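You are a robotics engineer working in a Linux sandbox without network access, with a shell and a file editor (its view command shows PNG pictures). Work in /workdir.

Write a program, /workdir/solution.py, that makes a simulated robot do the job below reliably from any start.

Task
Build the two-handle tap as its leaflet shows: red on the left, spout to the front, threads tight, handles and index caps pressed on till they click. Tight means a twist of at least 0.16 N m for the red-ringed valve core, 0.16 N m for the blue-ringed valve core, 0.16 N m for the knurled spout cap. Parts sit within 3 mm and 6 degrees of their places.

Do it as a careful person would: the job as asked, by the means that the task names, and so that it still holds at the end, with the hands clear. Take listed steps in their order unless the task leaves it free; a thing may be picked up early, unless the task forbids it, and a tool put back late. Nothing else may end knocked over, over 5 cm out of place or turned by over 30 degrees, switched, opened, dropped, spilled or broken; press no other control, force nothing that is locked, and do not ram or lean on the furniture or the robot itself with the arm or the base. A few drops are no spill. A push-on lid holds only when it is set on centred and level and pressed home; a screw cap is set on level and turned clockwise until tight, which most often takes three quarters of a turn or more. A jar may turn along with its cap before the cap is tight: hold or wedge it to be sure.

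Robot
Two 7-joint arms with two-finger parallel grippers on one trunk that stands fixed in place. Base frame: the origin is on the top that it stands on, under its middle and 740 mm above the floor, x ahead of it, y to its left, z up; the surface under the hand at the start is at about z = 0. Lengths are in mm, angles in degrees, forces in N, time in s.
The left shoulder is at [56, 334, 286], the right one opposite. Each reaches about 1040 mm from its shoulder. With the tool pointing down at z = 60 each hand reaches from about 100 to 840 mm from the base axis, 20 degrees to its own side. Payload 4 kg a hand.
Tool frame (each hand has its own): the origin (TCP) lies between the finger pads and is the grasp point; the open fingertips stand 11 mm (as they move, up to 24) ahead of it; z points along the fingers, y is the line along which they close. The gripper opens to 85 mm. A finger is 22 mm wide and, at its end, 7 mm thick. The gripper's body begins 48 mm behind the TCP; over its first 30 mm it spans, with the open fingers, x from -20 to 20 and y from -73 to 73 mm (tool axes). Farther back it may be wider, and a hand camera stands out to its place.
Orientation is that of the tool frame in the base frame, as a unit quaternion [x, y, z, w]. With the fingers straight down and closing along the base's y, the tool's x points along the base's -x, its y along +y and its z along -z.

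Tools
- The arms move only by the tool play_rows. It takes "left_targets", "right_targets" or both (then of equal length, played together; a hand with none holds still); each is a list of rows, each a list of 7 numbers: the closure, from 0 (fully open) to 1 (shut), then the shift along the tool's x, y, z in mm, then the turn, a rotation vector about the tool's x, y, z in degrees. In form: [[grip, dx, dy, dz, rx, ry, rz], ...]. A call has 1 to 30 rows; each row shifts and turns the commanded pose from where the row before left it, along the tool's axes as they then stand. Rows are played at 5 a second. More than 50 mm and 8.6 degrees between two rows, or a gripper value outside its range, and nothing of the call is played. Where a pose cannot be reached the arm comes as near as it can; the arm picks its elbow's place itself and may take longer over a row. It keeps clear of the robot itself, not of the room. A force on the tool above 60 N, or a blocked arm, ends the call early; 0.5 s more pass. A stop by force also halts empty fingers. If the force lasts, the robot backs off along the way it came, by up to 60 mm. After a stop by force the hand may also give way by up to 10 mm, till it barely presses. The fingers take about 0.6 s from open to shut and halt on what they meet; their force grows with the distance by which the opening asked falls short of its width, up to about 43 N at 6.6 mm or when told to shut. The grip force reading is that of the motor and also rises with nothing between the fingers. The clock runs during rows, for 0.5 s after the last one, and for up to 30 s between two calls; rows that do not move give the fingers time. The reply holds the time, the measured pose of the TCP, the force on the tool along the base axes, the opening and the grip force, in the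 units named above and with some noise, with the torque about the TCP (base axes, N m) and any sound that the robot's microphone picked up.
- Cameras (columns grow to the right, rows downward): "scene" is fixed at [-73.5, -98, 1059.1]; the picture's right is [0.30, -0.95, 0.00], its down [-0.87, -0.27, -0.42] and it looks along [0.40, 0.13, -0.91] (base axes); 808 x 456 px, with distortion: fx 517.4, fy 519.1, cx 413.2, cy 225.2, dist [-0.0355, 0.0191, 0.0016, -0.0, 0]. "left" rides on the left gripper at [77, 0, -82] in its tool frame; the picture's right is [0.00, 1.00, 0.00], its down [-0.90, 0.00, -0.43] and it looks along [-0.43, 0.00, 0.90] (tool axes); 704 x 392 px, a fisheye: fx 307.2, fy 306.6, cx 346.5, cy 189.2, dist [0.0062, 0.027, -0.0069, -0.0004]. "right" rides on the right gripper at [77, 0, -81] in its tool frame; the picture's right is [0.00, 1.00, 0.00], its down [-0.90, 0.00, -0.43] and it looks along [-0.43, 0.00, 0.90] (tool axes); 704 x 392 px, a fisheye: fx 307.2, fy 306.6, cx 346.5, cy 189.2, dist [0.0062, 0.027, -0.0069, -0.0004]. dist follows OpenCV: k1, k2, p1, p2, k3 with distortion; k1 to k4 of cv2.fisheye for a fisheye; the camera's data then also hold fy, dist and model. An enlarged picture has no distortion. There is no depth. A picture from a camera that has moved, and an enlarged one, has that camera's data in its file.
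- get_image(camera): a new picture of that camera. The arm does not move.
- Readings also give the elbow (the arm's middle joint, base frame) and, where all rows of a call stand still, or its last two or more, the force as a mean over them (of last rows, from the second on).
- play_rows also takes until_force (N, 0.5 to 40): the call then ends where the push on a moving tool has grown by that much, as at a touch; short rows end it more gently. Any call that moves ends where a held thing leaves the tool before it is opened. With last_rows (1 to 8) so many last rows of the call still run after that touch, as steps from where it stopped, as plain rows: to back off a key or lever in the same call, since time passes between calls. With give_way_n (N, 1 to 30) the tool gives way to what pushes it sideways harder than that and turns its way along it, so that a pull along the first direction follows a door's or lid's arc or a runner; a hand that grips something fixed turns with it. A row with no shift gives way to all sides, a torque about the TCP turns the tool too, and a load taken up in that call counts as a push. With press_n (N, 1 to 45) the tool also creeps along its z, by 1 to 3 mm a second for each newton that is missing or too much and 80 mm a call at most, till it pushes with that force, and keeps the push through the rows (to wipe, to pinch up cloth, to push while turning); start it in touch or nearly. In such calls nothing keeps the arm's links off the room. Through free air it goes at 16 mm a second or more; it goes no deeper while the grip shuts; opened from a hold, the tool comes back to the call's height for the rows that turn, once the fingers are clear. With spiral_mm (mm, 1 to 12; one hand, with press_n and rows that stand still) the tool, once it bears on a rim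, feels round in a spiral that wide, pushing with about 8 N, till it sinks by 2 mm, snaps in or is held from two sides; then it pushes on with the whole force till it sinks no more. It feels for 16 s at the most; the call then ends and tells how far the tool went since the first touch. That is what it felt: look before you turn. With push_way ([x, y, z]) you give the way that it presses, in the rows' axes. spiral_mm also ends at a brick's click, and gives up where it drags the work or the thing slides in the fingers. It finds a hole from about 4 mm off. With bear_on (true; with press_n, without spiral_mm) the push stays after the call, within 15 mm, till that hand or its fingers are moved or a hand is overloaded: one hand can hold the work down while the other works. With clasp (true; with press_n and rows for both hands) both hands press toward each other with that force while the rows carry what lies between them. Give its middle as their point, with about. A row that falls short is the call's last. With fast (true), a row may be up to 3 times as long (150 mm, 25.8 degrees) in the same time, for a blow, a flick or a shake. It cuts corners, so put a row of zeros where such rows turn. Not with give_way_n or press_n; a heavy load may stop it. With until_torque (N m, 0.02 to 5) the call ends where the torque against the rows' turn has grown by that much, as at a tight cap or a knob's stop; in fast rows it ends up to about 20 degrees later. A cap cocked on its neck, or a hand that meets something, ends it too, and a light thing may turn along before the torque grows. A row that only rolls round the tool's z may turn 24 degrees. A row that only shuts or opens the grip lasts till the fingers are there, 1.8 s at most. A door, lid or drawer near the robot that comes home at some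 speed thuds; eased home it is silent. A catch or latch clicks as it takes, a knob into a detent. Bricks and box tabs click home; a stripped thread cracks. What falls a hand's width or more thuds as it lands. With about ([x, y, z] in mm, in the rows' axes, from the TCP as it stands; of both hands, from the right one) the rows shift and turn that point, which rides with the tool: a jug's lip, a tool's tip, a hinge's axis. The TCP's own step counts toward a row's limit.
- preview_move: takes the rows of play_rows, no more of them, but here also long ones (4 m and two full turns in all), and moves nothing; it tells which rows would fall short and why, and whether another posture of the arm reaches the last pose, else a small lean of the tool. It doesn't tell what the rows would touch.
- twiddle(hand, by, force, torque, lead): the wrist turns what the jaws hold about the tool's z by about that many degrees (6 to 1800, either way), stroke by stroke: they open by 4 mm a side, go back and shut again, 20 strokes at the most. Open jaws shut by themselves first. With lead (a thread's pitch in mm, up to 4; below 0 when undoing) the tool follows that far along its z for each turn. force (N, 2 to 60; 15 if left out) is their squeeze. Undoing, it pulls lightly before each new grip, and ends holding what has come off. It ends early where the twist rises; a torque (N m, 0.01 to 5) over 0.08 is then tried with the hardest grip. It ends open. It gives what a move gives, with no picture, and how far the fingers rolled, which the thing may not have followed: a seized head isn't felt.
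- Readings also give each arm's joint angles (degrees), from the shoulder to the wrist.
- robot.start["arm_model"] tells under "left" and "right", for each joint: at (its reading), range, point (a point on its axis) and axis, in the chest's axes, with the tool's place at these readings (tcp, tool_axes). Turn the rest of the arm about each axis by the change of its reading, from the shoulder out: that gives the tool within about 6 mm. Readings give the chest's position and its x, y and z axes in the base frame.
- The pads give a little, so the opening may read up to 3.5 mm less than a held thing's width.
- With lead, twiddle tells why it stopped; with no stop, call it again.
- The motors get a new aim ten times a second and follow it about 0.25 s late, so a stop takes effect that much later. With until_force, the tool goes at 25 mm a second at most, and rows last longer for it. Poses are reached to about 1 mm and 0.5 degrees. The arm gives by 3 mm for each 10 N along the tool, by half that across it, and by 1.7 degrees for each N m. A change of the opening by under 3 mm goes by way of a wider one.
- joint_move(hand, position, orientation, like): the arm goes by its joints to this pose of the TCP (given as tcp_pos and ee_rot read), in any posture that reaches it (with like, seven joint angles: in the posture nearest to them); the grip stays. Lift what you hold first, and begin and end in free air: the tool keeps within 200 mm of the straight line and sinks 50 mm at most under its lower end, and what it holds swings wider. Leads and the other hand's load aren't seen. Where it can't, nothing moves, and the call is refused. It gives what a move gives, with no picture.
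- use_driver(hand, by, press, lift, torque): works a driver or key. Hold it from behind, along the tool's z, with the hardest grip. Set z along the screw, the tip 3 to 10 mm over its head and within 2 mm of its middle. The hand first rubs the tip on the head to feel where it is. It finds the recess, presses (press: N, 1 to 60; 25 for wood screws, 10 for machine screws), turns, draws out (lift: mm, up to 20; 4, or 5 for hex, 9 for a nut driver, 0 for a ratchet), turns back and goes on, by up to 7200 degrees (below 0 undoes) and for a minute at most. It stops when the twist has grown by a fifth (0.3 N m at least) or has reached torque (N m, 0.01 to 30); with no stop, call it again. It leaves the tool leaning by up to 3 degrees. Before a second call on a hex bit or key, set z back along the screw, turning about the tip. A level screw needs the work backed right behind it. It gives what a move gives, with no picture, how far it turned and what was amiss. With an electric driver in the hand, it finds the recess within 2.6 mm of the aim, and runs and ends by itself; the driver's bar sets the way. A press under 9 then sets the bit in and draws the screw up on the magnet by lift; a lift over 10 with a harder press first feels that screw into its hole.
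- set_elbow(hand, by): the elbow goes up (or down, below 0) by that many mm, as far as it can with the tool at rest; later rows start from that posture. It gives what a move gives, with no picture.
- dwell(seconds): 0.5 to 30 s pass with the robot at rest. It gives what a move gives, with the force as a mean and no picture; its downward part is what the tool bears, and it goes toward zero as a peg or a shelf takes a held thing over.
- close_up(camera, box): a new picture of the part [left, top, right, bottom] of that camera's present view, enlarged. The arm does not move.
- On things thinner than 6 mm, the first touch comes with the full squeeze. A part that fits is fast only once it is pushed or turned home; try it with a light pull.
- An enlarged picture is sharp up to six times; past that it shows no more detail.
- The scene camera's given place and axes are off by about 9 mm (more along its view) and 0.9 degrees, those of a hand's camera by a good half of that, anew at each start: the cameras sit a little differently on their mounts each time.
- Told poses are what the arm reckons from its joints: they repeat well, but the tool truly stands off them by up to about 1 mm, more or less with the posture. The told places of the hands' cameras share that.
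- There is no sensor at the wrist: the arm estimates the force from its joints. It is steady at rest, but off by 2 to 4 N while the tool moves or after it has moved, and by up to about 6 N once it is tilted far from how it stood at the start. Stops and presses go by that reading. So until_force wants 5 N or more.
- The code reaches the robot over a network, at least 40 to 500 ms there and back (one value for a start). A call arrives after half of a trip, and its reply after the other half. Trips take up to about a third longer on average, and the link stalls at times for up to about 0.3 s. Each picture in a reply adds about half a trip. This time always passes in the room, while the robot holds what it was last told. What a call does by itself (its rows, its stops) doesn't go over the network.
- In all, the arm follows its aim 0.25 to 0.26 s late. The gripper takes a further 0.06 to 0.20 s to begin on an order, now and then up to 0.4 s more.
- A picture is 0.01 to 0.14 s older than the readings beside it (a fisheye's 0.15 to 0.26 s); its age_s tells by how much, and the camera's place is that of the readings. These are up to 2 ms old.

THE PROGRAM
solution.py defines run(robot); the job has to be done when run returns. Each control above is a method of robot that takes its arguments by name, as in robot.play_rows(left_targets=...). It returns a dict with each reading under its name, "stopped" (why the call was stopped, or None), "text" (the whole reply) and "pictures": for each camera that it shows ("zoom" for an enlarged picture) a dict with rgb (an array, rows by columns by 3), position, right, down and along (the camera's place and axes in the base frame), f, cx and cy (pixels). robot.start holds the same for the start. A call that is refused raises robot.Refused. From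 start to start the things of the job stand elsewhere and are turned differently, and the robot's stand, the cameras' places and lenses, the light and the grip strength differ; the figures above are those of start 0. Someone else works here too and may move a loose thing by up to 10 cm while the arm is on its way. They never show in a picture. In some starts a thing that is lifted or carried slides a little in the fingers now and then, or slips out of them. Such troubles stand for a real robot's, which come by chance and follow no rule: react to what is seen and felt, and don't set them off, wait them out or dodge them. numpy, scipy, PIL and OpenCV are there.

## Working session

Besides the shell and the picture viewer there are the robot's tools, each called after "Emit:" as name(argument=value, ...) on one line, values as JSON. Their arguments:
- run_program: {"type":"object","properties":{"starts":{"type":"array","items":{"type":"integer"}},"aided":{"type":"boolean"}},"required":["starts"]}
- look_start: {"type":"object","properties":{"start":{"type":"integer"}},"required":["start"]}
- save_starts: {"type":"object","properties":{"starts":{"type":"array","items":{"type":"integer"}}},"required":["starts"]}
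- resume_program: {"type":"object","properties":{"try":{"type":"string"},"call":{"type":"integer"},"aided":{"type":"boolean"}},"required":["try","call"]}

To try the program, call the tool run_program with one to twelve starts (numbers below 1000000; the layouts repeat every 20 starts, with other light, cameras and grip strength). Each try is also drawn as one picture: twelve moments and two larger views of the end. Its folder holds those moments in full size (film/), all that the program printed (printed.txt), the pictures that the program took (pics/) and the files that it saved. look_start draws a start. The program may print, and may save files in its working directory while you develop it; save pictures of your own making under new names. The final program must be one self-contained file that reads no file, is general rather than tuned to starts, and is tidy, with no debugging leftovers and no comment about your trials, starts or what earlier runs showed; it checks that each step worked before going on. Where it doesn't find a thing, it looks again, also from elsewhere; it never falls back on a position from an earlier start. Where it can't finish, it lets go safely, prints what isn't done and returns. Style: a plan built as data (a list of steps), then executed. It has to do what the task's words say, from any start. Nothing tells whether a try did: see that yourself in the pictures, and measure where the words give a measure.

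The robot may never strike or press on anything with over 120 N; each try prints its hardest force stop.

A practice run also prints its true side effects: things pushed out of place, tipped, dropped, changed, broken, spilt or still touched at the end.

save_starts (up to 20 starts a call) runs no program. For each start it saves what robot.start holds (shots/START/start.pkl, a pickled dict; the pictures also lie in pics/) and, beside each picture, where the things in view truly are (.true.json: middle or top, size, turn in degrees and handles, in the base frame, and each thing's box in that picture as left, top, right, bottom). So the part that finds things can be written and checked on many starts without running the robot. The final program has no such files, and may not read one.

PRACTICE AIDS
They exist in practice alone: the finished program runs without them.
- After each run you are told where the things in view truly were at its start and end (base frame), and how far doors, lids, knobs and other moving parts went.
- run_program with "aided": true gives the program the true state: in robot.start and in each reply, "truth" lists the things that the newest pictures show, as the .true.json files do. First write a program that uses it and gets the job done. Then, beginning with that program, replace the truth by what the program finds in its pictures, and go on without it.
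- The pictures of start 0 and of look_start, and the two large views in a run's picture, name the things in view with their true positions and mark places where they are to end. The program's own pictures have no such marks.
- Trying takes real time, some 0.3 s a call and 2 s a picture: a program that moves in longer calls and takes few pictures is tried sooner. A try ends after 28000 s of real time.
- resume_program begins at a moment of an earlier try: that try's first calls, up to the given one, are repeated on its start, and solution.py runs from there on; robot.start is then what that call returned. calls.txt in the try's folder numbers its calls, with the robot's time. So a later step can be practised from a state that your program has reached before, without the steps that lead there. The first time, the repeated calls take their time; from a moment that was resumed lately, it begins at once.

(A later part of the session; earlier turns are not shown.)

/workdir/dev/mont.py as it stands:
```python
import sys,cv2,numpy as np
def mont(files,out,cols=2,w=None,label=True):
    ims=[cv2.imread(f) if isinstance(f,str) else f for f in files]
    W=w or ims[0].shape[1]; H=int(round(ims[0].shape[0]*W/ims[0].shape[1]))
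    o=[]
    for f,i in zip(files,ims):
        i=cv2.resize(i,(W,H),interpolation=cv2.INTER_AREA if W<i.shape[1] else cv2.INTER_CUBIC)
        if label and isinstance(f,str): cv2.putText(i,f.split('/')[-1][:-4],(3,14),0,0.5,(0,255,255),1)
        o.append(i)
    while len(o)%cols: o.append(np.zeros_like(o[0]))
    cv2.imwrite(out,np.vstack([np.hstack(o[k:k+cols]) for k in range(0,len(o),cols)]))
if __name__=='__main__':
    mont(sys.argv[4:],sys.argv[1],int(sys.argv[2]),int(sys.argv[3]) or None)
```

```bash
cd /workdir; python3 -c "
import pickle,numpy as np
np.set_printoptions(suppress=True,linewidth=200,precision=1)
from scipy.spatial.transform import Rotation as Rot
def zero(m):
    P=np.array(m['point']);A=np.array(m['axis']);tcp=np.array(m['tcp']);T=np.array(m['tool_axes']).T
    for i in range(7):
        R=Rot.from_rotvec(A[i]/np.linalg.norm(A[i])*-m['at'][i],degrees=True).as_matrix()
        P[i+1:]=(P[i+1:]-P[i])@R.T+P[i];A[i+1:]=A[i+1:]@R.T;tcp=R@(tcp-P[i])+P[i];T=R@T
    return P,A,tcp,T
for s in range(40):
    d=pickle.load(open(f'shots/{s}/start.pkl','rb'))
    print(s,np.array(d['left_joint angles']).round(),d['left_elbow'],np.array(d['right_joint angles']).round(),d['arm_model']['left']['point'][0],d['arm_model']['right']['point'][0])
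    if s in(0,20):
        for h in('left','right'):
            P,A,tcp,T=zero(d['arm_model'][h]);print(np.hstack([P,A*100]),tcp,T.ravel()*100)
"
```

```text
0 [-42.  27. -69.  78.  25.  92. 156.] [192.0, 463.0, 663.2] [ 34.  16. -10.  89.   3.  75. 136.] [60.0, 330.0, -128.3] [60.0, -330.0, -128.3]
[[  60.   330.  -128.3    0.     0.  -100. ]
 [  60.   335.4    0.     0.   100.     0. ]
 [  60.   341.8  210.4    0.     0.   100. ]
 [  60.   335.4  420.8   -0.   100.     0. ]
 [  60.   329.1  629.3   -0.     0.   100. ]
 [  59.9  328.9  735.1    0.   100.     0. ]
 [  59.9  328.6  902.6   -0.    -0.   100. ]] [  59.9  328.6 1044.6] [-100.   -0.   -0.    0. -100.   -0.   -0.   -0.  100.]
[[  60.  -330.  -128.3    0.     0.   100. ]
 [  60.  -335.3   -0.     0.   100.     0. ]
 [  60.  -341.7  210.4    0.     0.  -100. ]
 [  59.9 -335.4  420.8    0.   100.    -0. ]
 [  60.  -329.   629.3    0.    -0.  -100. ]
 [  59.9 -328.8  735.2    0.   100.    -0. ]
 [  59.9 -328.6  902.7    0.    -0.  -100. ]] [  59.9 -328.6 1044.7] [-100.   -0.   -0.    0. -100.    0.   -0.    0.  100.]
1 [ 17.   2. -15.  87.   0.  91. 149.] [75.0, 331.0, 706.1] [ 20.   9. -19.  83.   3.  88. 141.] [60.0, 330.0, -128.3] [60.0, -330.0, -128.3]
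2 [-18.  15. -48.  94.  12.  76. 148.] [157.9, 368.8, 693.1] [-35.  19. -74.  82.  18.  92. 142.] [60.0, 330.0, -128.3] [60.0, -330.0, -128.3]
3 [-14.  10. -39.  88.   6.  84. 155.] [126.0, 353.0, 700.9] [-12.  19. -49.  89.  14.  78. 142.] [60.0, 330.0, -128.3] [60.0, -330.0, -128.3]
4 [-29.  10. -53.  95.   8.  79. 155.] [117.9, 372.0, 701.0] [ 34.  16.  -9.  87.   2.  78. 136.] [60.0, 330.0, -128.3] [60.0, -330.0, -128.3]
5 [ -58.   -6.  -28.   93.   -3.   92. -150.] [32.1, 296.1, 704.0] [ 51.  26.   1.  78.  -1.  75. 130.] [60.0, 330.0, -128.3] [60.0, -330.0, -128.3]
6 [ -9.  19. -46.  89.  14.  78. 142.] [189.0, 358.9, 684.9] [-11.  16. -45.  85.  12.  84. 146.] [60.0, 330.0, -128.3] [60.0, -330.0, -128.3]
7 [ 30.  13. -13.  76.   3.  92. 137.] [144.0, 288.0, 696.0] [-46.  37. -87.  91.  37.  88. 138.] [60.0, 330.0, -128.3] [60.0, -330.0, -128.3]
8 [ -0.   6. -19.  93.   2.  81. 161.] [105.8, 335.8, 703.9] [ -4.  21. -43.  88.  15.  77. 140.] [60.0, 330.0, -128.3] [60.0, -330.0, -128.3]
9 [-20.   8. -41.  88.   5.  86. 158.] [108.1, 354.0, 703.0] [ -8.  19. -46.  82.  13.  84. 142.] [60.0, 330.0, -128.3] [60.0, -330.0, -128.3]
10 [ 26.  12. -16.  88.   3.  80. 138.] [141.9, 295.0, 697.1] [-55.  30. -88.  88.  30.  90. 148.] [60.0, 330.0, -128.3] [60.0, -330.0, -128.3]
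11 [  1.   6. -14. 101.   2.  73. 164.] [99.9, 335.1, 705.0] [ 20.  11. -22.  81.   4.  89. 138.] [60.0, 330.0, -128.3] [60.0, -330.0, -128.3]
12 [  12.   24.   53.   77.  -19.   88. -140.] [231.1, 303.0, 669.2] [ 51.  27.   1.  78.  -0.  76. 130.] [60.0, 330.0, -128.3] [60.0, -330.0, -128.3]
13 [ 35.  12.  -6.  78.   1.  90. 140.] [132.0, 286.0, 698.0] [-53.  30. -87.  88.  30.  90. 147.] [60.0, 330.0, -128.3] [60.0, -330.0, -128.3]
14 [-31.  21. -56.  81.  18.  87. 156.] [183.1, 413.1, 680.0] [ 42.  16.  -1.  79.   0.  85. 137.] [60.0, 330.0, -128.3] [60.0, -330.0, -128.3]
15 [ -1.  11. -27.  91.   5.  79. 154.] [140.0, 337.9, 699.0] [-10.  19. -49.  81.  14.  86. 142.] [60.0, 330.0, -128.3] [60.0, -330.0, -128.3]
16 [-34.  15. -64.  95.  14.  79. 149.] [138.0, 395.0, 693.9] [ 25.  23. -14.  64.   5.  94. 143.] [60.0, 330.0, -128.3] [60.0, -330.0, -128.3]
17 [ -3.   7. -23.  92.   3.  81. 160.] [110.1, 339.1, 704.0] [  8.  23. -34.  81.  13.  80. 138.] [60.0, 330.0, -128.3] [60.0, -330.0, -128.3]
18 [ 30.  -2.   3.  95.   0.  86. 152.] [51.1, 340.9, 706.0] [ -6.  20. -44.  84.  14.  82. 141.] [60.0, 330.0, -128.3] [60.0, -330.0, -128.3]
19 [ -1.   2. -13.  94.   0.  84. 168.] [71.1, 335.9, 706.1] [ 16.   7. -22.  83.   3.  90. 142.] [60.0, 330.0, -128.3] [60.0, -330.0, -128.3]
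20 [  52.   17.   67.   96.  -16.   78. -163.] [144.9, 234.9, 686.9] [ -0.  20. -39.  83.  13.  81. 141.] [60.0, 330.0, -128.3] [60.0, -330.0, -128.3]
[[  60.   330.  -128.3    0.     0.  -100. ]
 [  60.   335.4    0.     0.   100.     0. ]
 [  59.9  341.7  210.4    0.     0.   100. ]
 [  60.   335.3  420.8    0.   100.    -0. ]
 [  60.   328.9  629.2    0.     0.   100. ]
 [  59.9  328.8  735.1    0.   100.    -0. ]
 [  59.9  328.6  902.6    0.     0.   100. ]] [  59.9  328.6 1044.6] [-100.   -0.    0.    0. -100.    0.    0.    0.  100.]
[[  60.  -330.  -128.3    0.     0.   100. ]
 [  60.  -335.4    0.     0.   100.     0. ]
 [  60.  -341.8  210.4    0.    -0.  -100. ]
 [  60.  -335.4  420.8    0.   100.     0. ]
 [  60.  -329.   629.1    0.    -0.  -100. ]
 [  60.1 -328.8  735.1    0.   100.    -0. ]
 [  60.1 -328.7  902.5    0.    -0.  -100. ]] [  60.1 -328.7 1044.6] [-100.   -0.   -0.    0. -100.    0.   -0.    0.  100.]
21 [  5.  11. -20.  89.   4.  81. 155.] [139.2, 329.0, 699.0] [-28.  17. -64.  86.  15.  87. 145.] [60.0, 330.0, -128.3] [60.0, -330.0, -128.3]
22 [-17.  16. -50.  90.  13.  79. 146.] [166.1, 369.8, 691.0] [ 26.   1.  -5.  88.   0.  91. 149.] [60.0, 330.0, -128.3] [60.0, -330.0, -128.3]
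23 [-13.  12. -39.  94.   8.  77. 153.] [136.0, 355.0, 699.1] [  2.  17. -32.  80.   9.  86. 146.] [60.0, 330.0, -128.3] [60.0, -330.0, -128.3]
24 [-36.  18. -70.  95.  18.  79. 144.] [157.0, 412.9, 686.9] [ 39.  12.  -0.  79.   0.  89. 140.] [60.0, 330.0, -128.3] [60.0, -330.0, -128.3]
25 [   8.   12.   33.   88.   -7.   82. -155.] [150.9, 323.0, 697.0] [ 55.  27.   5.  59.  -2.  94. 130.] [60.0, 330.0, -128.3] [60.0, -330.0, -128.3]
26 [ -2.  19. -38.  84.  12.  81. 143.] [189.9, 340.0, 686.0] [-19.  18. -55.  85.  14.  85. 143.] [60.0, 330.0, -128.3] [60.0, -330.0, -128.3]
27 [ 11.  35. -32.  62.  18.  88. 141.] [294.9, 291.0, 633.2] [-50.  36. -90.  90.  36.  89. 140.] [60.0, 330.0, -128.3] [60.0, -330.0, -128.3]
28 [ -6.  17. -40.  84.  11.  84. 145.] [175.1, 349.1, 689.8] [  7.   4. -27.  87.   2.  89. 146.] [60.0, 330.0, -128.3] [60.0, -330.0, -128.3]
29 [ -4.  11. -29.  94.   6.  76. 154.] [140.0, 342.0, 698.9] [ -2.  17. -38.  80.  11.  86. 144.] [60.0, 330.0, -128.3] [60.0, -330.0, -128.3]
30 [ 21.  10. -19.  84.   3.  87. 140.] [128.1, 310.0, 700.9] [121. -31.  74.  98.  29.  92. 131.] [60.0, 330.0, -128.3] [60.0, -330.0, -128.3]
31 [ 49.  -5.  20.  96.   2.  89. 152.] [44.0, 357.0, 705.0] [ 38.  17.  -6.  87.   2.  76. 136.] [60.0, 330.0, -128.3] [60.0, -330.0, -128.3]
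32 [  -5.    6.   27.   94.   -3.   80. -148.] [109.0, 340.0, 704.1] [ 52.  24.   4.  77.  -2.  79. 133.] [60.0, 330.0, -128.3] [60.0, -330.0, -128.3]
33 [ 14.  22. -25.  80.   9.  80. 142.] [207.9, 300.1, 678.2] [  40.   25.   78.   88.  -24.   86. -142.] [60.0, 330.0, -128.3] [60.0, -330.0, -128.3]
34 [  19.   22.   40.   86.  -14.   77. -158.] [212.9, 283.0, 674.7] [ 39.  17.  -5.  84.   2.  79. 136.] [60.0, 330.0, -128.3] [60.0, -330.0, -128.3]
35 [-34.  11. -58.  99.  10.  75. 154.] [119.9, 380.0, 698.8] [-13.  17. -49.  83.  13.  86. 145.] [60.0, 330.0, -128.3] [60.0, -330.0, -128.3]
36 [  21.   20.   42.   83.  -13.   83. -159.] [197.0, 284.9, 680.9] [ 37.  17.  -8.  88.   2.  75. 136.] [60.0, 330.0, -128.3] [60.0, -330.0, -128.3]
37 [ 27.  -1.  -1.  95.   0.  86. 151.] [58.9, 337.0, 707.0] [ -0.  19. -38.  80.  12.  85. 143.] [60.0, 330.0, -128.3] [60.0, -330.0, -128.3]
38 [ -2.  13. -32.  80.   7.  88. 150.] [153.1, 339.0, 695.8] [ 10.   8. -29.  88.   4.  86. 141.] [60.0, 330.0, -128.3] [60.0, -330.0, -128.3]
39 [ -2.   2. -14.  97.   1.  81. 168.] [75.2, 336.0, 706.0] [  0.  18. -36.  82.  10.  83. 144.] [60.0, 330.0, -128.3] [60.0, -330.0, -128.3]
```

```bash
cd /workdir
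mkdir -p src; cat > src/10_head.py <<'EOF'
"""Builds the two-handle tap of the leaflet with a two-armed robot.

Lengths are in mm, angles in degrees, places in the base frame.
"""
from dataclasses import dataclass, field
from itertools import product

import cv2
import numpy as np
from scipy import ndimage
from scipy.optimize import least_squares
from scipy.spatial.transform import Rotation

UP = np.array([0.0, 0.0, 1.0])


class Trouble(Exception):
    """A step did not go as it should."""


# ---------------------------------------------------------------- geometry

def unit(v):
    v = np.asarray(v, float)
    return v / np.maximum(np.linalg.norm(v, axis=-1, keepdims=True), 1e-9)


def turn(axis, angle):
    """Rotation matrices about 'x', 'y' or 'z' for an angle or an array of angles."""
    a = np.radians(np.asarray(angle, float))
    i = "xyz".index(axis)
    j, k = (i + 1) % 3, (i + 2) % 3
    m = np.zeros(a.shape + (3, 3))
    m[..., i, i] = 1
    m[..., j, j] = m[..., k, k] = np.cos(a)
    m[..., k, j], m[..., j, k] = np.sin(a), -np.sin(a)
    return m


def spin(vector):
    """The rotation matrix of a rotation vector."""
    return Rotation.from_rotvec(vector, degrees=True).as_matrix()


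def heading(angle):
    return turn("z", angle)[..., 0]


def bearing(v):
    v = np.asarray(v, float)
    return np.degrees(np.arctan2(v[..., 1], v[..., 0]))


def wrap(angle, period=360.0):
    return (angle + period / 2) % period - period / 2


def angle_between(a, b):
    return float(np.degrees(np.arccos(np.clip(unit(a) @ unit(b), -1, 1))))


def at(xy, z):
    return np.array([xy[0], xy[1], z], float)


def apart(a, b):
    """The distance of two places seen from above."""
    return float(np.hypot(a[0] - b[0], a[1] - b[1]))


def hand_axes(yaw, pitch=0.0, roll=0.0):
    """Tool axes with the fingers down and the camera toward the bearing yaw.

    A pitch above 0 leans the wrist toward the camera's side.
    """
    return turn("z", yaw) @ turn("y", pitch) @ turn("x", np.asarray(roll) + 180.0)


EOF
cat > src/30_view.py <<'EOF'
# ---------------------------------------------------------------- pictures

class View:
    """A picture with its camera. mount corrects the camera's told place and axes."""

    def __init__(self, picture, mount=None):
        self.picture = picture
        self.rgb = np.ascontiguousarray(picture["rgb"])
        self.size = np.array(self.rgb.shape[1::-1])
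        self.focal = np.array([picture["f"], picture.get("fy", picture["f"])], float)
        self.middle = np.array([picture["cx"], picture["cy"]], float)
        self.model = picture.get("model")
        self.dist = np.asarray(picture.get("dist", ()), float)
        told = np.array([picture["right"], picture["down"], picture["along"]], float).T
        told = Rotation.from_matrix(told).as_matrix()
        mount = np.zeros(6) if mount is None else mount
        self.origin = np.asarray(picture["position"], float) + told @ mount[:3]
        self.axes = told @ spin(mount[3:])

    def project(self, points):
        """Pixels of points; those that the lens does not take in lie far outside."""
        v = (np.asarray(points, float) - self.origin) @ self.axes
        across = np.maximum(np.hypot(v[..., 0], v[..., 1]), 1e-9)
        off_axis = np.arctan2(across, v[..., 2])
        if self.model == "fisheye":
            bent = off_axis * np.polyval([*self.dist[::-1], 1], off_axis ** 2)
            xy = v[..., :2] * (bent / across)[..., None]
        else:
            xy = v[..., :2] / np.maximum(v[..., 2:], 1e-3)
            if self.dist.size:
                k1, k2, p1, p2, k3 = self.dist
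                x, y = np.clip(xy[..., 0], -2, 2), np.clip(xy[..., 1], -2, 2)
                rr = x * x + y * y
                grow = 1 + rr * (k1 + rr * (k2 + rr * k3))
                xy = np.stack([x * grow + 2 * p1 * x * y + p2 * (rr + 2 * x * x),
                               y * grow + 2 * p2 * x * y + p1 * (rr + 2 * y * y)], -1)
        return np.where((off_axis < 1.08)[..., None], xy * self.focal + self.middle, -1e4)

    def rays(self, pixels):
        """Unit directions of pixels."""
        xy = (np.asarray(pixels, float) - self.middle) / self.focal
        if self.dist.size:
            undo = cv2.fisheye.undistortPoints if self.model == "fisheye" else cv2.undistortPoints
            xy = undo(xy.reshape(-1, 1, 2), np.eye(3), self.dist).reshape(xy.shape)
        return unit(np.concatenate([xy, np.ones_like(xy[..., :1])], -1) @ self.axes.T)

    def on_level(self, pixels, z):
        """Where the rays of pixels meet the height z."""
        d = self.rays(pixels)
        return self.origin + d * ((z - self.origin[2]) / np.minimum(d[..., 2:], -1e-3))

    def shows(self, points, margin=0):
        uv = self.project(points)
        return np.all((uv >= margin) & (uv <= self.size - 1 - margin), axis=-1)

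    def scale(self, point):
        """Pixels for each mm at a point."""
        side = unit(np.cross(np.asarray(point) - self.origin, self.axes[:, 1]))
        return float(np.linalg.norm(self.project(point + side) - self.project(point)))


def sample(image, pixels):
    """The image at pixels given as an array (rows, columns, 2)."""
    return cv2.remap(image, np.asarray(pixels, np.float32), None, cv2.INTER_LINEAR)


EOF
cat > src/50_kin.py <<'EOF'
# ---------------------------------------------------------------- the arm's joints

class Chain:
    """A 7-joint arm as shoulder, elbow and wrist, taken from the robot's arm model."""

    def __init__(self, model, chest):
        points = np.array([*model["point"], model["tcp"]], float) + chest
        axes = np.array([*model["axis"], *model["tool_axes"]], float)
        for i, reading in enumerate(model["at"]):
            back = spin(-reading * unit(axes[i]))
            points[i + 1:] = (points[i + 1:] - points[i]) @ back.T + points[i]
            axes[i + 1:] = axes[i + 1:] @ back.T
        self.signs = np.sign(axes[:7].sum(axis=1))
        self.tool = np.round(axes[7:].T)
        self.shoulder = at(points[0], points[1, 2])
        self.upper, self.fore, self.hand = np.diff(points[[1, 3, 5, 7], 2])
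        self.limits = np.array(model["range"], float)

    def forward(self, joints):
        """Elbow, wrist, TCP and tool axes for rows of joint angles."""
        q = np.moveaxis(np.asarray(joints) * self.signs, -1, 0)
        axes = turn("z", q[0]) @ turn("y", q[1])
        elbow = self.shoulder + self.upper * axes[..., 2]
        axes = axes @ turn("z", q[2]) @ turn("y", q[3])
        wrist = elbow + self.fore * axes[..., 2]
        axes = axes @ turn("z", q[4]) @ turn("y", q[5]) @ turn("z", q[6]) @ self.tool
        return elbow, wrist, wrist + self.hand * axes[..., 2], axes

    def inverse(self, tcp, axes, swivel=0.0):
        """Joint angles for poses, the elbow swung by swivel from its highest place.

        Also gives how many degrees the joints stay from their ends (below 0: out of reach).
        """
        span = tcp - self.hand * axes[..., 2] - self.shoulder
        length = np.linalg.norm(span, axis=-1)
        along = unit(span)
        side = unit(np.cross(UP, along))
        swing = np.radians(np.asarray(swivel, float))[..., None]
        out = np.cross(along, side) * np.cos(swing) + side * np.sin(swing)
        foot = (length ** 2 + self.upper ** 2 - self.fore ** 2) / (2 * length)
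        rise = np.sqrt(np.maximum(self.upper ** 2 - foot ** 2, 0))
        elbow = along * foot[..., None] + out * rise[..., None]

        def aim(frame, v, near):
            v = np.einsum("...ji,...j->...i", frame, v)
            about = bearing(v)
            bend = np.degrees(np.arctan2(np.hypot(v[..., 0], v[..., 1]), v[..., 2]))
            flip = np.abs(wrap(about - near)) > 120
            about, bend = np.where(flip, wrap(about + 180), about), np.where(flip, -bend, bend)
            return about, bend, frame @ turn("z", about) @ turn("y", bend)

        q1, q2, frame = aim(np.eye(3), elbow, bearing(span))
        q3, q4, frame = aim(frame, span - elbow, 0)
        q5, q6, frame = aim(frame, axes[..., 2], 0)
        q7 = bearing(np.einsum("...ji,...j->...i", frame, (axes @ self.tool.T)[..., 0]))
        joints = np.stack(np.broadcast_arrays(q1, q2, q3, q4, q5, q6, q7), -1) * self.signs
        spare = np.minimum(joints - self.limits[:, 0], self.limits[:, 1] - joints).min(axis=-1)
        return joints, np.minimum(spare, (self.upper + self.fore - length) / 2)


EOF
cat > dev/build.sh <<'EOF'
#!/bin/bash
# build.sh [dev script]  -> solution.py ; always dev/lib.py
cd /workdir; cat src/*.py > dev/lib.py
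if [ "$1" = "lib" ]; then exit 0; fi
cat src/*.py $@ > solution.py
EOF
chmod +x dev/build.sh
cat > dev/t_survey.py <<'EOF'
import time
def run(robot):
    t0=time.time()
    s=robot.start
    for h,sg in (('left',1),('right',-1)):
        c=Chain(s['arm_model'][h],s['chest position'])
        p=at(c.shoulder+300*heading(-sg*12),510);R=hand_axes(-sg*12)
        q,sp=c.inverse(p,R)
        r=robot.joint_move(hand=h,position=p.tolist(),orientation=Rotation.from_matrix(R).as_quat().tolist(),like=q.tolist())
        print(r['t'],q.round(),r[h+'_joint angles'],r['stopped'])
    v=View(robot.get_image(camera='scene')['pictures']['scene'])
    robot.get_image(camera='left');robot.get_image(camera='right')
    g=np.array([[x,y,20] for x in np.arange(-30,620,25) for y in np.arange(-550,560,25)])
    uv=v.project(g[v.shows(g)]);lo,hi=uv.min(0),uv.max(0)
    w=v.size*v.scale(np.array([300,0,0.]))/1.25
    n=np.ceil((hi-lo-0.12*w[0])/(w-0.12*w[0])).astype(int)
    for x in np.linspace(lo[0],hi[0]-w[0],n[0]):
        for y in np.linspace(lo[1],hi[1]-w[1],n[1]):
            robot.close_up(camera='scene',box=[int(x),int(y),int(x+w[0]),int(y+w[1])])
    print(n,t0%10000,time.time()-t0)
EOF
dev/build.sh dev/t_survey.py
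```

```text
(no output)
```

Emit:
run_program(starts=[1,12,19])

```text
start 1: the program ran to its end; ended at 19 s after 9 calls; force stops 0; side effects: none; picture: runs/006_start1/film.png
truly, at the start (base frame, mm): valve seat middle [220.0, -28.0, 7.0], turned 11.0 degrees; chrome shroud middle [374.0, 386.0, 22.0], turned 176.0 degrees; valve seat middle [247.0, 22.0, 7.0], turned -112.0 degrees; chrome shroud middle [275.0, -169.0, 22.0], turned 129.0 degrees; slide ring middle [346.0, 231.0, 10.0], turned -91.0 degrees; swivel spout middle [469.0, -127.0, 40.0], turned -9.0 degrees; red-ringed valve core middle [302.0, 167.0, 23.0], turned -63.0 degrees; red-ringed cross handle middle [246.0, 241.0, 12.0], turned -113.0 degrees; red index cap middle [218.0, 331.0, 8.0], turned -117.0 degrees; blue-ringed valve core middle [116.0, -253.0, 23.0], turned 6.0 degrees; blue-ringed cross handle middle [320.0, -269.0, 12.0], turned 89.0 degrees; blue index cap middle [402.0, -303.0, 8.0], turned -114.0 degrees; knurled spout cap middle [452.0, 288.0, 10.0], turned 7.0 degrees; ring rest middle [346.0, 231.0, 4.0], turned -91.0 degrees; two-handle tap leaflet middle [618.0, 41.0, 133.0], turned -90.0 degrees
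truly, at the end (base frame, mm): valve seat middle [220.0, -28.0, 7.0], turned 11.0 degrees; chrome shroud middle [374.0, 386.0, 22.0], turned 176.0 degrees; valve seat middle [247.0, 22.0, 7.0], turned -112.0 degrees; chrome shroud middle [275.0, -169.0, 22.0], turned 129.0 degrees; slide ring middle [346.0, 231.0, 10.0], turned -91.0 degrees; swivel spout middle [469.0, -127.0, 40.0], turned -9.0 degrees; red-ringed valve core middle [302.0, 167.0, 23.0], turned -63.0 degrees; red-ringed cross handle middle [246.0, 241.0, 12.0], turned -113.0 degrees; red index cap middle [218.0, 331.0, 8.0], turned -117.0 degrees; blue-ringed valve core middle [116.0, -253.0, 23.0], turned 6.0 degrees; blue-ringed cross handle middle [320.0, -269.0, 12.0], turned 89.0 degrees; blue index cap middle [402.0, -303.0, 8.0], turned -114.0 degrees; knurled spout cap middle [452.0, 288.0, 10.0], turned 7.0 degrees
8.3 [ 12.   1.  -0.  68.  -0. 111.   0.] [9.0, 0.8, -2.8, 68.2, -0.1, 110.9, 0.1] None
16.3 [ 12.   1.   0.  68.   0. 111.  -0.] [12.2, 0.9, 0.1, 68.0, 0.3, 111.0, 0.1] None
[2 2] 2678.497570991516 21.112412691116333

start 12: the program ran to its end; ended at 19 s after 11 calls; force stops 0; side effects: none; picture: runs/006_start12/film.png
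truly, at the start (base frame, mm): valve seat middle [401.0, 328.0, 7.0], turned 115.0 degrees; chrome shroud middle [171.0, 133.0, 22.0], turned -47.0 degrees; valve seat middle [252.0, -379.0, 7.0], turned 9.0 degrees; chrome shroud middle [173.0, 62.0, 22.0], turned -84.0 degrees; slide ring middle [316.0, 238.0, 10.0], turned -119.0 degrees; swivel spout middle [405.0, -245.0, 40.0], turned -1.0 degrees; red-ringed valve core middle [231.0, 529.0, 23.0], turned 38.0 degrees; red-ringed cross handle middle [341.0, 400.0, 12.0], turned -71.0 degrees; red index cap middle [274.0, 379.0, 8.0], turned 46.0 degrees; blue-ringed valve core middle [1.0, -214.0, 23.0], turned 120.0 degrees; blue-ringed cross handle middle [255.0, -215.0, 12.0], turned 152.0 degrees; blue index cap middle [135.0, -325.0, 8.0], turned -51.0 degrees; knurled spout cap middle [424.0, 389.0, 10.0], turned -105.0 degrees; two-handle tap leaflet middle [553.0, 87.0, 133.0], turned -94.0 degrees; ring rest middle [316.0, 238.0, 4.0], turned -119.0 degrees
truly, at the end (base frame, mm): valve seat middle [401.0, 328.0, 7.0], turned 115.0 degrees; chrome shroud middle [171.0, 133.0, 22.0], turned -47.0 degrees; valve seat middle [252.0, -379.0, 7.0], turned 9.0 degrees; chrome shroud middle [173.0, 62.0, 22.0], turned -84.0 degrees; slide ring middle [316.0, 238.0, 10.0], turned -119.0 degrees; swivel spout middle [405.0, -245.0, 40.0], turned -1.0 degrees; red-ringed valve core middle [231.0, 529.0, 23.0], turned 38.0 degrees; red-ringed cross handle middle [341.0, 400.0, 12.0], turned -71.0 degrees; red index cap middle [274.0, 379.0, 8.0], turned 46.0 degrees; blue-ringed valve core middle [1.0, -214.0, 23.0], turned 120.0 degrees; blue-ringed cross handle middle [255.0, -215.0, 12.0], turned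 152.0 degrees; blue index cap middle [135.0, -325.0, 8.0], turned -51.0 degrees; knurled spout cap middle [424.0, 389.0, 10.0], turned -105.0 degrees
7.9 [ 12.   1.  -0.  68.  -0. 111.   0.] [20.8, 0.7, 9.3, 68.3, -0.2, 111.1, 0.2] None
15.3 [ 12.   1.   0.  68.   0. 111.  -0.] [20.5, 0.7, 9.1, 68.2, -0.2, 111.2, 0.4] None
[2 3] 2679.5262825489044 23.971288919448853

start 19: the program ran to its end; ended at 24 s after 17 calls; force stops 0; side effects: none; picture: runs/006_start19/film.png
truly, at the start (base frame, mm): valve seat middle [58.0, 62.0, 7.0], turned 18.0 degrees; chrome shroud middle [169.0, 465.0, 22.0], turned 155.0 degrees; valve seat middle [300.0, -188.0, 7.0], turned 147.0 degrees; chrome shroud middle [5.0, -116.0, 22.0], turned -12.0 degrees; slide ring middle [308.0, 263.0, 10.0], turned -99.0 degrees; swivel spout middle [355.0, -259.0, 40.0], turned 0.0 degrees; red-ringed valve core middle [345.0, -15.0, 23.0], turned 52.0 degrees; red-ringed cross handle middle [281.0, 378.0, 12.0], turned -79.0 degrees; red index cap middle [208.0, 302.0, 8.0], turned 54.0 degrees; blue-ringed valve core middle [189.0, 18.0, 23.0], turned 65.0 degrees; blue-ringed cross handle middle [157.0, -199.0, 12.0], turned 76.0 degrees; blue index cap middle [267.0, -384.0, 8.0], turned 33.0 degrees; knurled spout cap middle [451.0, 249.0, 10.0], turned 72.0 degrees; two-handle tap leaflet middle [502.0, -17.0, 133.0], turned -87.0 degrees; ring rest middle [308.0, 263.0, 4.0], turned -99.0 degrees
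truly, at the end (base frame, mm): valve seat middle [58.0, 62.0, 7.0], turned 18.0 degrees; chrome shroud middle [169.0, 465.0, 22.0], turned 155.0 degrees; valve seat middle [300.0, -188.0, 7.0], turned 147.0 degrees; chrome shroud middle [5.0, -116.0, 22.0], turned -12.0 degrees; slide ring middle [308.0, 263.0, 10.0], turned -99.0 degrees; swivel spout middle [355.0, -259.0, 40.0], turned 0.0 degrees; red-ringed valve core middle [345.0, -15.0, 23.0], turned 52.0 degrees; red-ringed cross handle middle [281.0, 378.0, 12.0], turned -79.0 degrees; red index cap middle [208.0, 302.0, 8.0], turned 54.0 degrees; blue-ringed valve core middle [189.0, 18.0, 23.0], turned 65.0 degrees; blue-ringed cross handle middle [157.0, -199.0, 12.0], turned 76.0 degrees; blue index cap middle [267.0, -384.0, 8.0], turned 33.0 degrees; knurled spout cap middle [451.0, 249.0, 10.0], turned 72.0 degrees
9.3 [ 12.   1.  -0.  68.  -0. 111.   0.] [2.5, 0.9, -9.6, 68.0, 0.2, 110.8, 0.2] None
17.4 [ 12.   1.  -0.  68.   0. 111.  -0.] [8.4, 0.9, -3.5, 68.0, 0.1, 110.9, 0.5] None
[3 4] 2678.6928763389587 31.504034519195557
```

```bash
cd /workdir
cat > dev/util.py <<'EOF'
import sys,json,glob,pickle,os
sys.path.insert(0,'/workdir/dev')
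from lib import *
from mont import mont
np.set_printoptions(suppress=True,linewidth=200,precision=2)
def load(f,mount=None):
    f=f[:-4] if f.endswith('.png') else f
    d=json.load(open(f+'.json'));d['rgb']=cv2.imread(f+'.png')[...,::-1]
    return View(d,mount)
def truth(s):
    seen={}
    for k in (s%20,s%20+20):
      for c in ['scene','left','right']:
        for t in json.load(open(f'/workdir/shots/{k}/pics/000_{c}.true.json'))['things']:
            if not any(n==t['name'] and np.hypot(c[0]-t['centre'][0],c[1]-t['centre'][1])<5 for n,c in seen):
                seen[(t['name'],tuple(t['centre']))]=t
    return list(seen.values())
def ortho(v,z=0,x=(800,-200),y=(650,-650),res=2):
    X,Y=np.meshgrid(np.arange(x[0],x[1],-res),np.arange(y[0],y[1],-res),indexing='ij')
    return sample(v.rgb,v.project(np.stack([X,Y,X*0+z],-1)))[...,::-1].copy()
EOF
python3 - <<'EOF'
import sys;sys.path.insert(0,'dev')
from util import *
ims=[]
for s in (12,19):
    for n in ('004_scene','005_left','006_right'):
        f=glob.glob(f'runs/006_start{s}/pics/00[1-9]_{n[4:]}.png')[0]
        im=ortho(load(f))
        for x in range(-200,800,100): im[(800-x)//2%500,::4]=0
        for y in range(-600,650,100): im[::4,(650-y)//2]=0
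        ims.append(im)
mont(ims,'dev/a.png',3,600)
print([len(truth(s)) for s in range(20)])
EOF
```

```text
[15, 15, 15, 15, 15, 15, 15, 15, 15, 15, 15, 15, 15, 15, 15, 15, 15, 15, 15, 15]
```

View /workdir/dev/a.png

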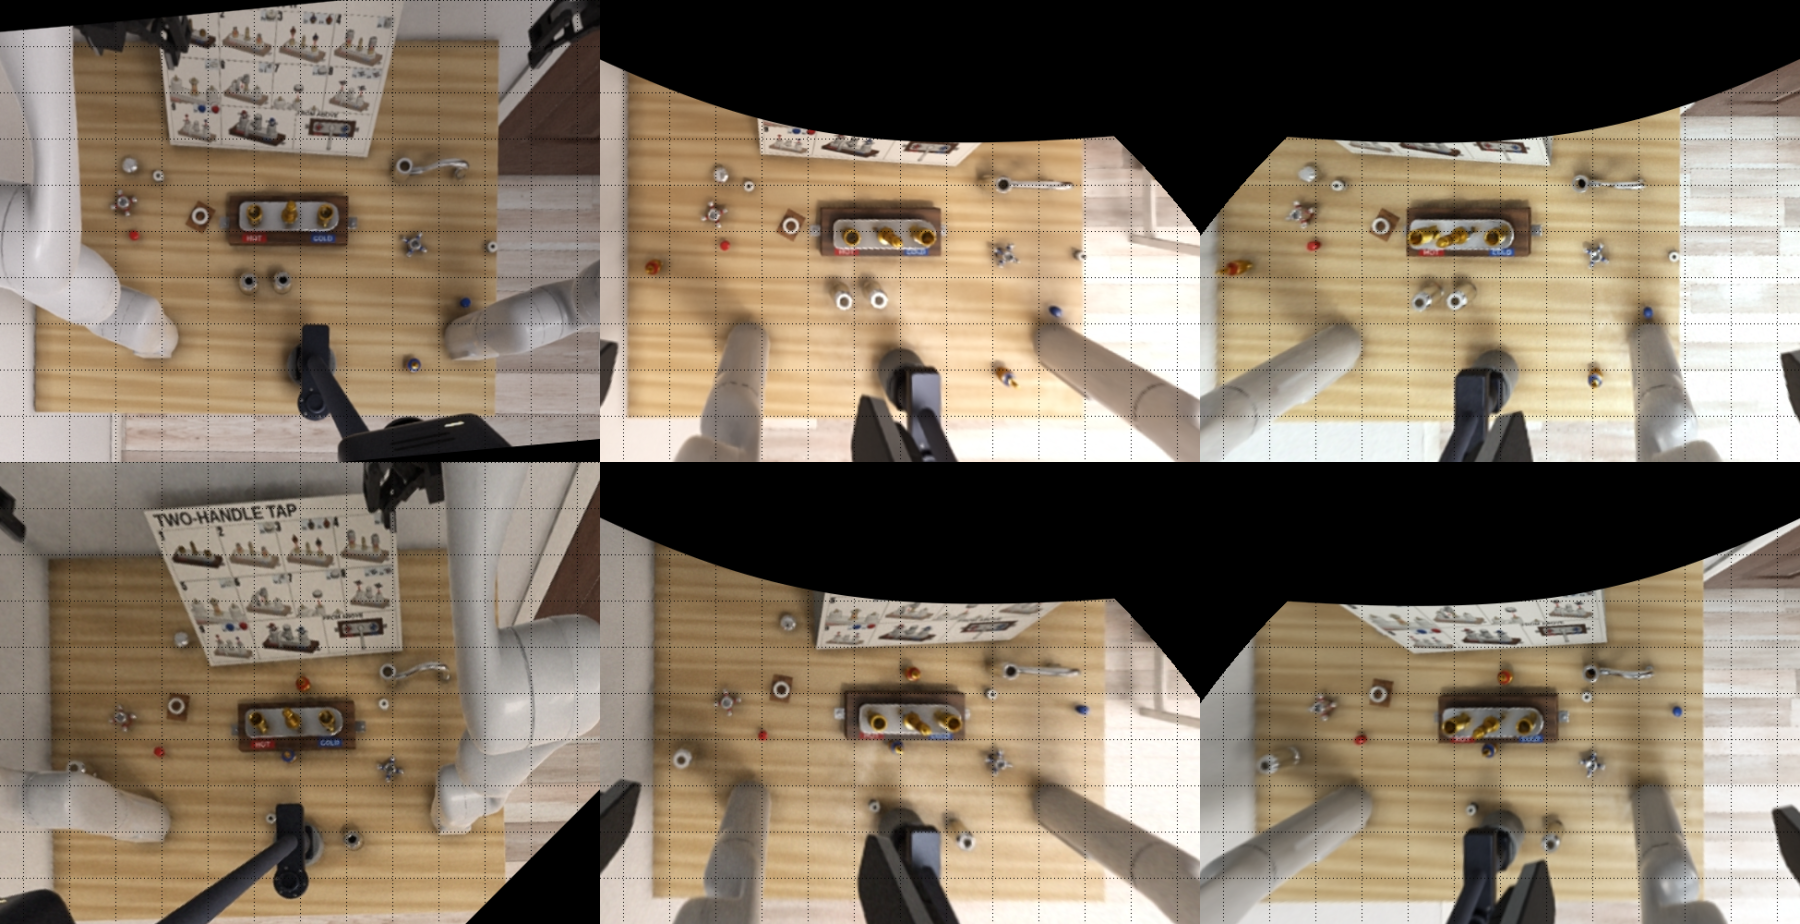

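```bash
cd /workdir; python3 - <<'EOF'
import sys;sys.path.insert(0,'dev')
from util import *
def ch(p):
    p=p.astype(float)+8;return np.log(p[...,0]/p[...,1]),np.log(p[...,2]/p[...,1]),p[...,1]-8
rows=[]
for s in range(40):
    d=pickle.load(open(f'shots/{s}/start.pkl','rb'))
    T={t['name']:t for t in truth(s)}
    for c in('scene','left','right'):
        v=View(d['pictures'][c])
        g=np.array([[[x,y,0] for x in np.arange(100,420,8) for y in np.arange(-350,350,8)]])
        p=sample(v.rgb,v.project(g))[v.shows(g)]
        a,b,l=ch(p);m=(b<-0.15)&(l>70)
        L=T['two-handle tap leaflet']['centre']
        g=np.array([[[L[0]-96+z*.6,L[1]+y,z] for z in np.arange(20,120,4) for y in np.arange(-170,170,5)]])
        q=sample(v.rgb,v.project(g))[v.shows(g)];a2,b2,l2=ch(q);m2=l2>np.percentile(l2,60) if len(l2) else l2>0
        rows.append([s,*np.percentile(a[m],[5,50,95]),*np.percentile(b[m],[5,50,95]),np.median(l[m]),np.median(a2[m2]),np.median(b2[m2]),np.median(l2[m2])])
rows=np.array(rows)
print(np.nanpercentile(rows,[0,5,50,95,100],axis=0))
print(np.nanpercentile(np.c_[rows[:,2]-rows[:,8],rows[:,5]-rows[:,9],rows[:,10]/rows[:,7]],[0,5,50,95,100],axis=0))
EOF
cat > dev/t_survey.py <<'EOF'
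def box_for(v,pts,pad=0):
    uv=v.project(np.array(pts,float));lo=np.maximum(uv.min(0)-pad,0);hi=np.minimum(uv.max(0)+pad,v.size)
    return [int(lo[0]),int(lo[1]),int(hi[0]),int(hi[1])]
def run(robot):
    s=robot.start
    C={h:Chain(s['arm_model'][h],s['chest position']) for h in('left','right')}
    def jm(h,p,R):
        q,sp=C[h].inverse(np.array(p,float),R)
        r=robot.joint_move(hand=h,position=list(map(float,p)),orientation=Rotation.from_matrix(R).as_quat().tolist(),like=q.tolist())
        print(r['t'],q.round(),r[h+'_joint angles'],r['stopped'])
    for h,sg in (('left',1),('right',-1)):
        jm(h,at(C[h].shoulder+350*heading(-sg*18),520),hand_axes(-sg*8,-12))
    for h,sg in (('left',1),('right',-1)):
        v=View(robot.get_image(camera=h)['pictures'][h])
        for xs in((-50,330),(250,620)):
            r=robot.close_up(camera=h,box=box_for(v,[[x,sg*y,0] for x in xs for y in(-40,250,570)]));print(r['text'])
    # side views of the other gripper and the pole
    jm('left',[400,200,250],hand_axes(0))
    jm('right',[400,-150,300],hand_axes(-90,-64))
    robot.get_image(camera='right')
    robot.close_up(camera='right',box=[230,60,470,300])
    jm('left',[400,200,200],hand_axes(-90))
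    robot.close_up(camera='right',box=[230,30,470,270])
    robot.play_rows(left_targets=[[.55,0,0,0,0,0,0]])
    robot.close_up(camera='right',box=[230,30,470,270])
    jm('right',[300,-100,250],hand_axes(-20,40))
    robot.get_image(camera='right')
EOF
dev/build.sh dev/t_survey.py
```

```text
[[  0.     0.     0.1    0.15  -1.22  -0.41  -0.34  97.    -0.03  -0.15 126.  ]
 [  1.95   0.07   0.1    0.18  -0.68  -0.37  -0.31 117.9   -0.02  -0.1  161.9 ]
 [ 19.5    0.12   0.16   0.24  -0.38  -0.3   -0.24 150.5    0.03  -0.05 205.  ]
 [ 37.05   0.18   0.22   0.32  -0.32  -0.23  -0.17 183.1    0.08   0.   237.  ]
 [ 39.     0.22   0.25   0.37  -0.28  -0.19  -0.15 222.     0.11   0.01 255.  ]]
[[ 0.1  -0.32  1.15]
 [ 0.11 -0.27  1.22]
 [ 0.13 -0.25  1.34]
 [ 0.15 -0.21  1.46]
 [ 0.17 -0.2   1.66]]
```

Emit:
run_program(starts=[0])

```text
start 0: the program crashed; ended at 24 s after 10 calls; force stops 0; side effects: none; picture: runs/007_start0/film.png
truly, at the start (base frame, mm): valve seat middle [195.0, 223.0, 7.0], turned 28.0 degrees; chrome shroud middle [295.0, 173.0, 22.0], turned -102.0 degrees; valve seat middle [397.0, -365.0, 7.0], turned 7.0 degrees; chrome shroud middle [340.0, -359.0, 22.0], turned -21.0 degrees; slide ring middle [445.0, 195.0, 10.0], turned -85.0 degrees; swivel spout middle [441.0, -204.0, 40.0], turned 2.0 degrees; red-ringed valve core middle [284.0, 275.0, 23.0], turned -145.0 degrees; red-ringed cross handle middle [477.0, 278.0, 12.0], turned -92.0 degrees; red index cap middle [179.0, 286.0, 8.0], turned -51.0 degrees; blue-ringed valve core middle [268.0, -101.0, 23.0], turned -110.0 degrees; blue-ringed cross handle middle [367.0, -263.0, 12.0], turned -96.0 degrees; blue index cap middle [246.0, -360.0, 8.0],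 turned -115.0 degrees; knurled spout cap middle [349.0, 245.0, 10.0], turned -82.0 degrees; two-handle tap leaflet middle [598.0, 2.0, 133.0], turned -89.0 degrees; ring rest middle [445.0, 195.0, 4.0], turned -85.0 degrees
truly, at the end (base frame, mm): valve seat middle [195.0, 223.0, 7.0], turned 28.0 degrees; chrome shroud middle [295.0, 173.0, 22.0], turned -102.0 degrees; valve seat middle [397.0, -365.0, 7.0], turned 7.0 degrees; chrome shroud middle [340.0, -359.0, 22.0], turned -21.0 degrees; slide ring middle [445.0, 195.0, 10.0], turned -85.0 degrees; swivel spout middle [441.0, -204.0, 40.0], turned 2.0 degrees; red-ringed valve core middle [284.0, 275.0, 23.0], turned -145.0 degrees; red-ringed cross handle middle [477.0, 278.0, 12.0], turned -92.0 degrees; red index cap middle [179.0, 286.0, 8.0], turned -51.0 degrees; blue-ringed valve core middle [268.0, -101.0, 23.0], turned -110.0 degrees; blue-ringed cross handle middle [367.0, -263.0, 12.0], turned -96.0 degrees; blue index cap middle [246.0, -360.0, 8.0], turned -115.0 degrees; knurled spout cap middle [349.0, 245.0, 10.0], turned -82.0 degrees; ring rest middle [445.0, 195.0, 4.0], turned -85.0 degrees; two-handle tap leaflet middle [598.0, 2.0, 133.0], turned -89.0 degrees
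9.3 [ 20.  -1.   0.  69.   3. 100. -12.] [5.1, -0.2, -14.6, 68.5, 2.4, 100.2, -10.9] None
17.8 [ 20.  -1.   0.  69.   3. 100. -12.] [23.4, -0.8, 3.2, 69.0, 2.6, 100.0, -11.6] None
2.21 times; it has an f, cx and cy of its own
1.93 times; it has an f, cx and cy of its own
2.21 times; it has an f, cx and cy of its own
1.94 times; it has an f, cx and cy of its own
23.9 [ 21.  11.   0. 105.  -0.  64. -21.] [18.3, 11.4, -2.7, 104.9, 0.4, 63.8, -21.3] None
Traceback (most recent call last):
  File "solution.py", line 223, in run
    jm('right',[400,-150,300],hand_axes(-90,-64))
    ~~^^^^^^^^^^^^^^^^^^^^^^^^^^^^^^^^^^^^^^^^^^^
  File "solution.py", line 213, in jm
    r=robot.joint_move(hand=h,position=list(map(float,p)),orientation=Rotation.from_matrix(R).as_quat().tolist(),like=q.tolist())
Refused: it found no way there; nothing moved
```

```bash
cd /workdir; ls runs/007_start0/pics | grep png; python3 - <<'EOF'
import sys;sys.path.insert(0,'dev')
from util import *
F=sorted(glob.glob('runs/007_start0/pics/*.png'))[3:]
ims=[]
for f in F:
    im=cv2.imread(f);o=np.zeros((704,704,3),np.uint8);o[:im.shape[0],:im.shape[1]]=im;print(f,im.shape);ims.append(o)
mont(ims,'dev/a.png',4,440)
EOF
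```

```text
000_left.png
000_right.png
000_scene.png
005_left.png
006_zoom.png
007_zoom.png
008_right.png
009_zoom.png
010_zoom.png
runs/007_start0/pics/005_left.png (392, 704, 3)
runs/007_start0/pics/006_zoom.png (704, 704, 3)
runs/007_start0/pics/007_zoom.png (704, 704, 3)
runs/007_start0/pics/008_right.png (392, 704, 3)
runs/007_start0/pics/009_zoom.png (704, 704, 3)
runs/007_start0/pics/010_zoom.png (704, 704, 3)
```

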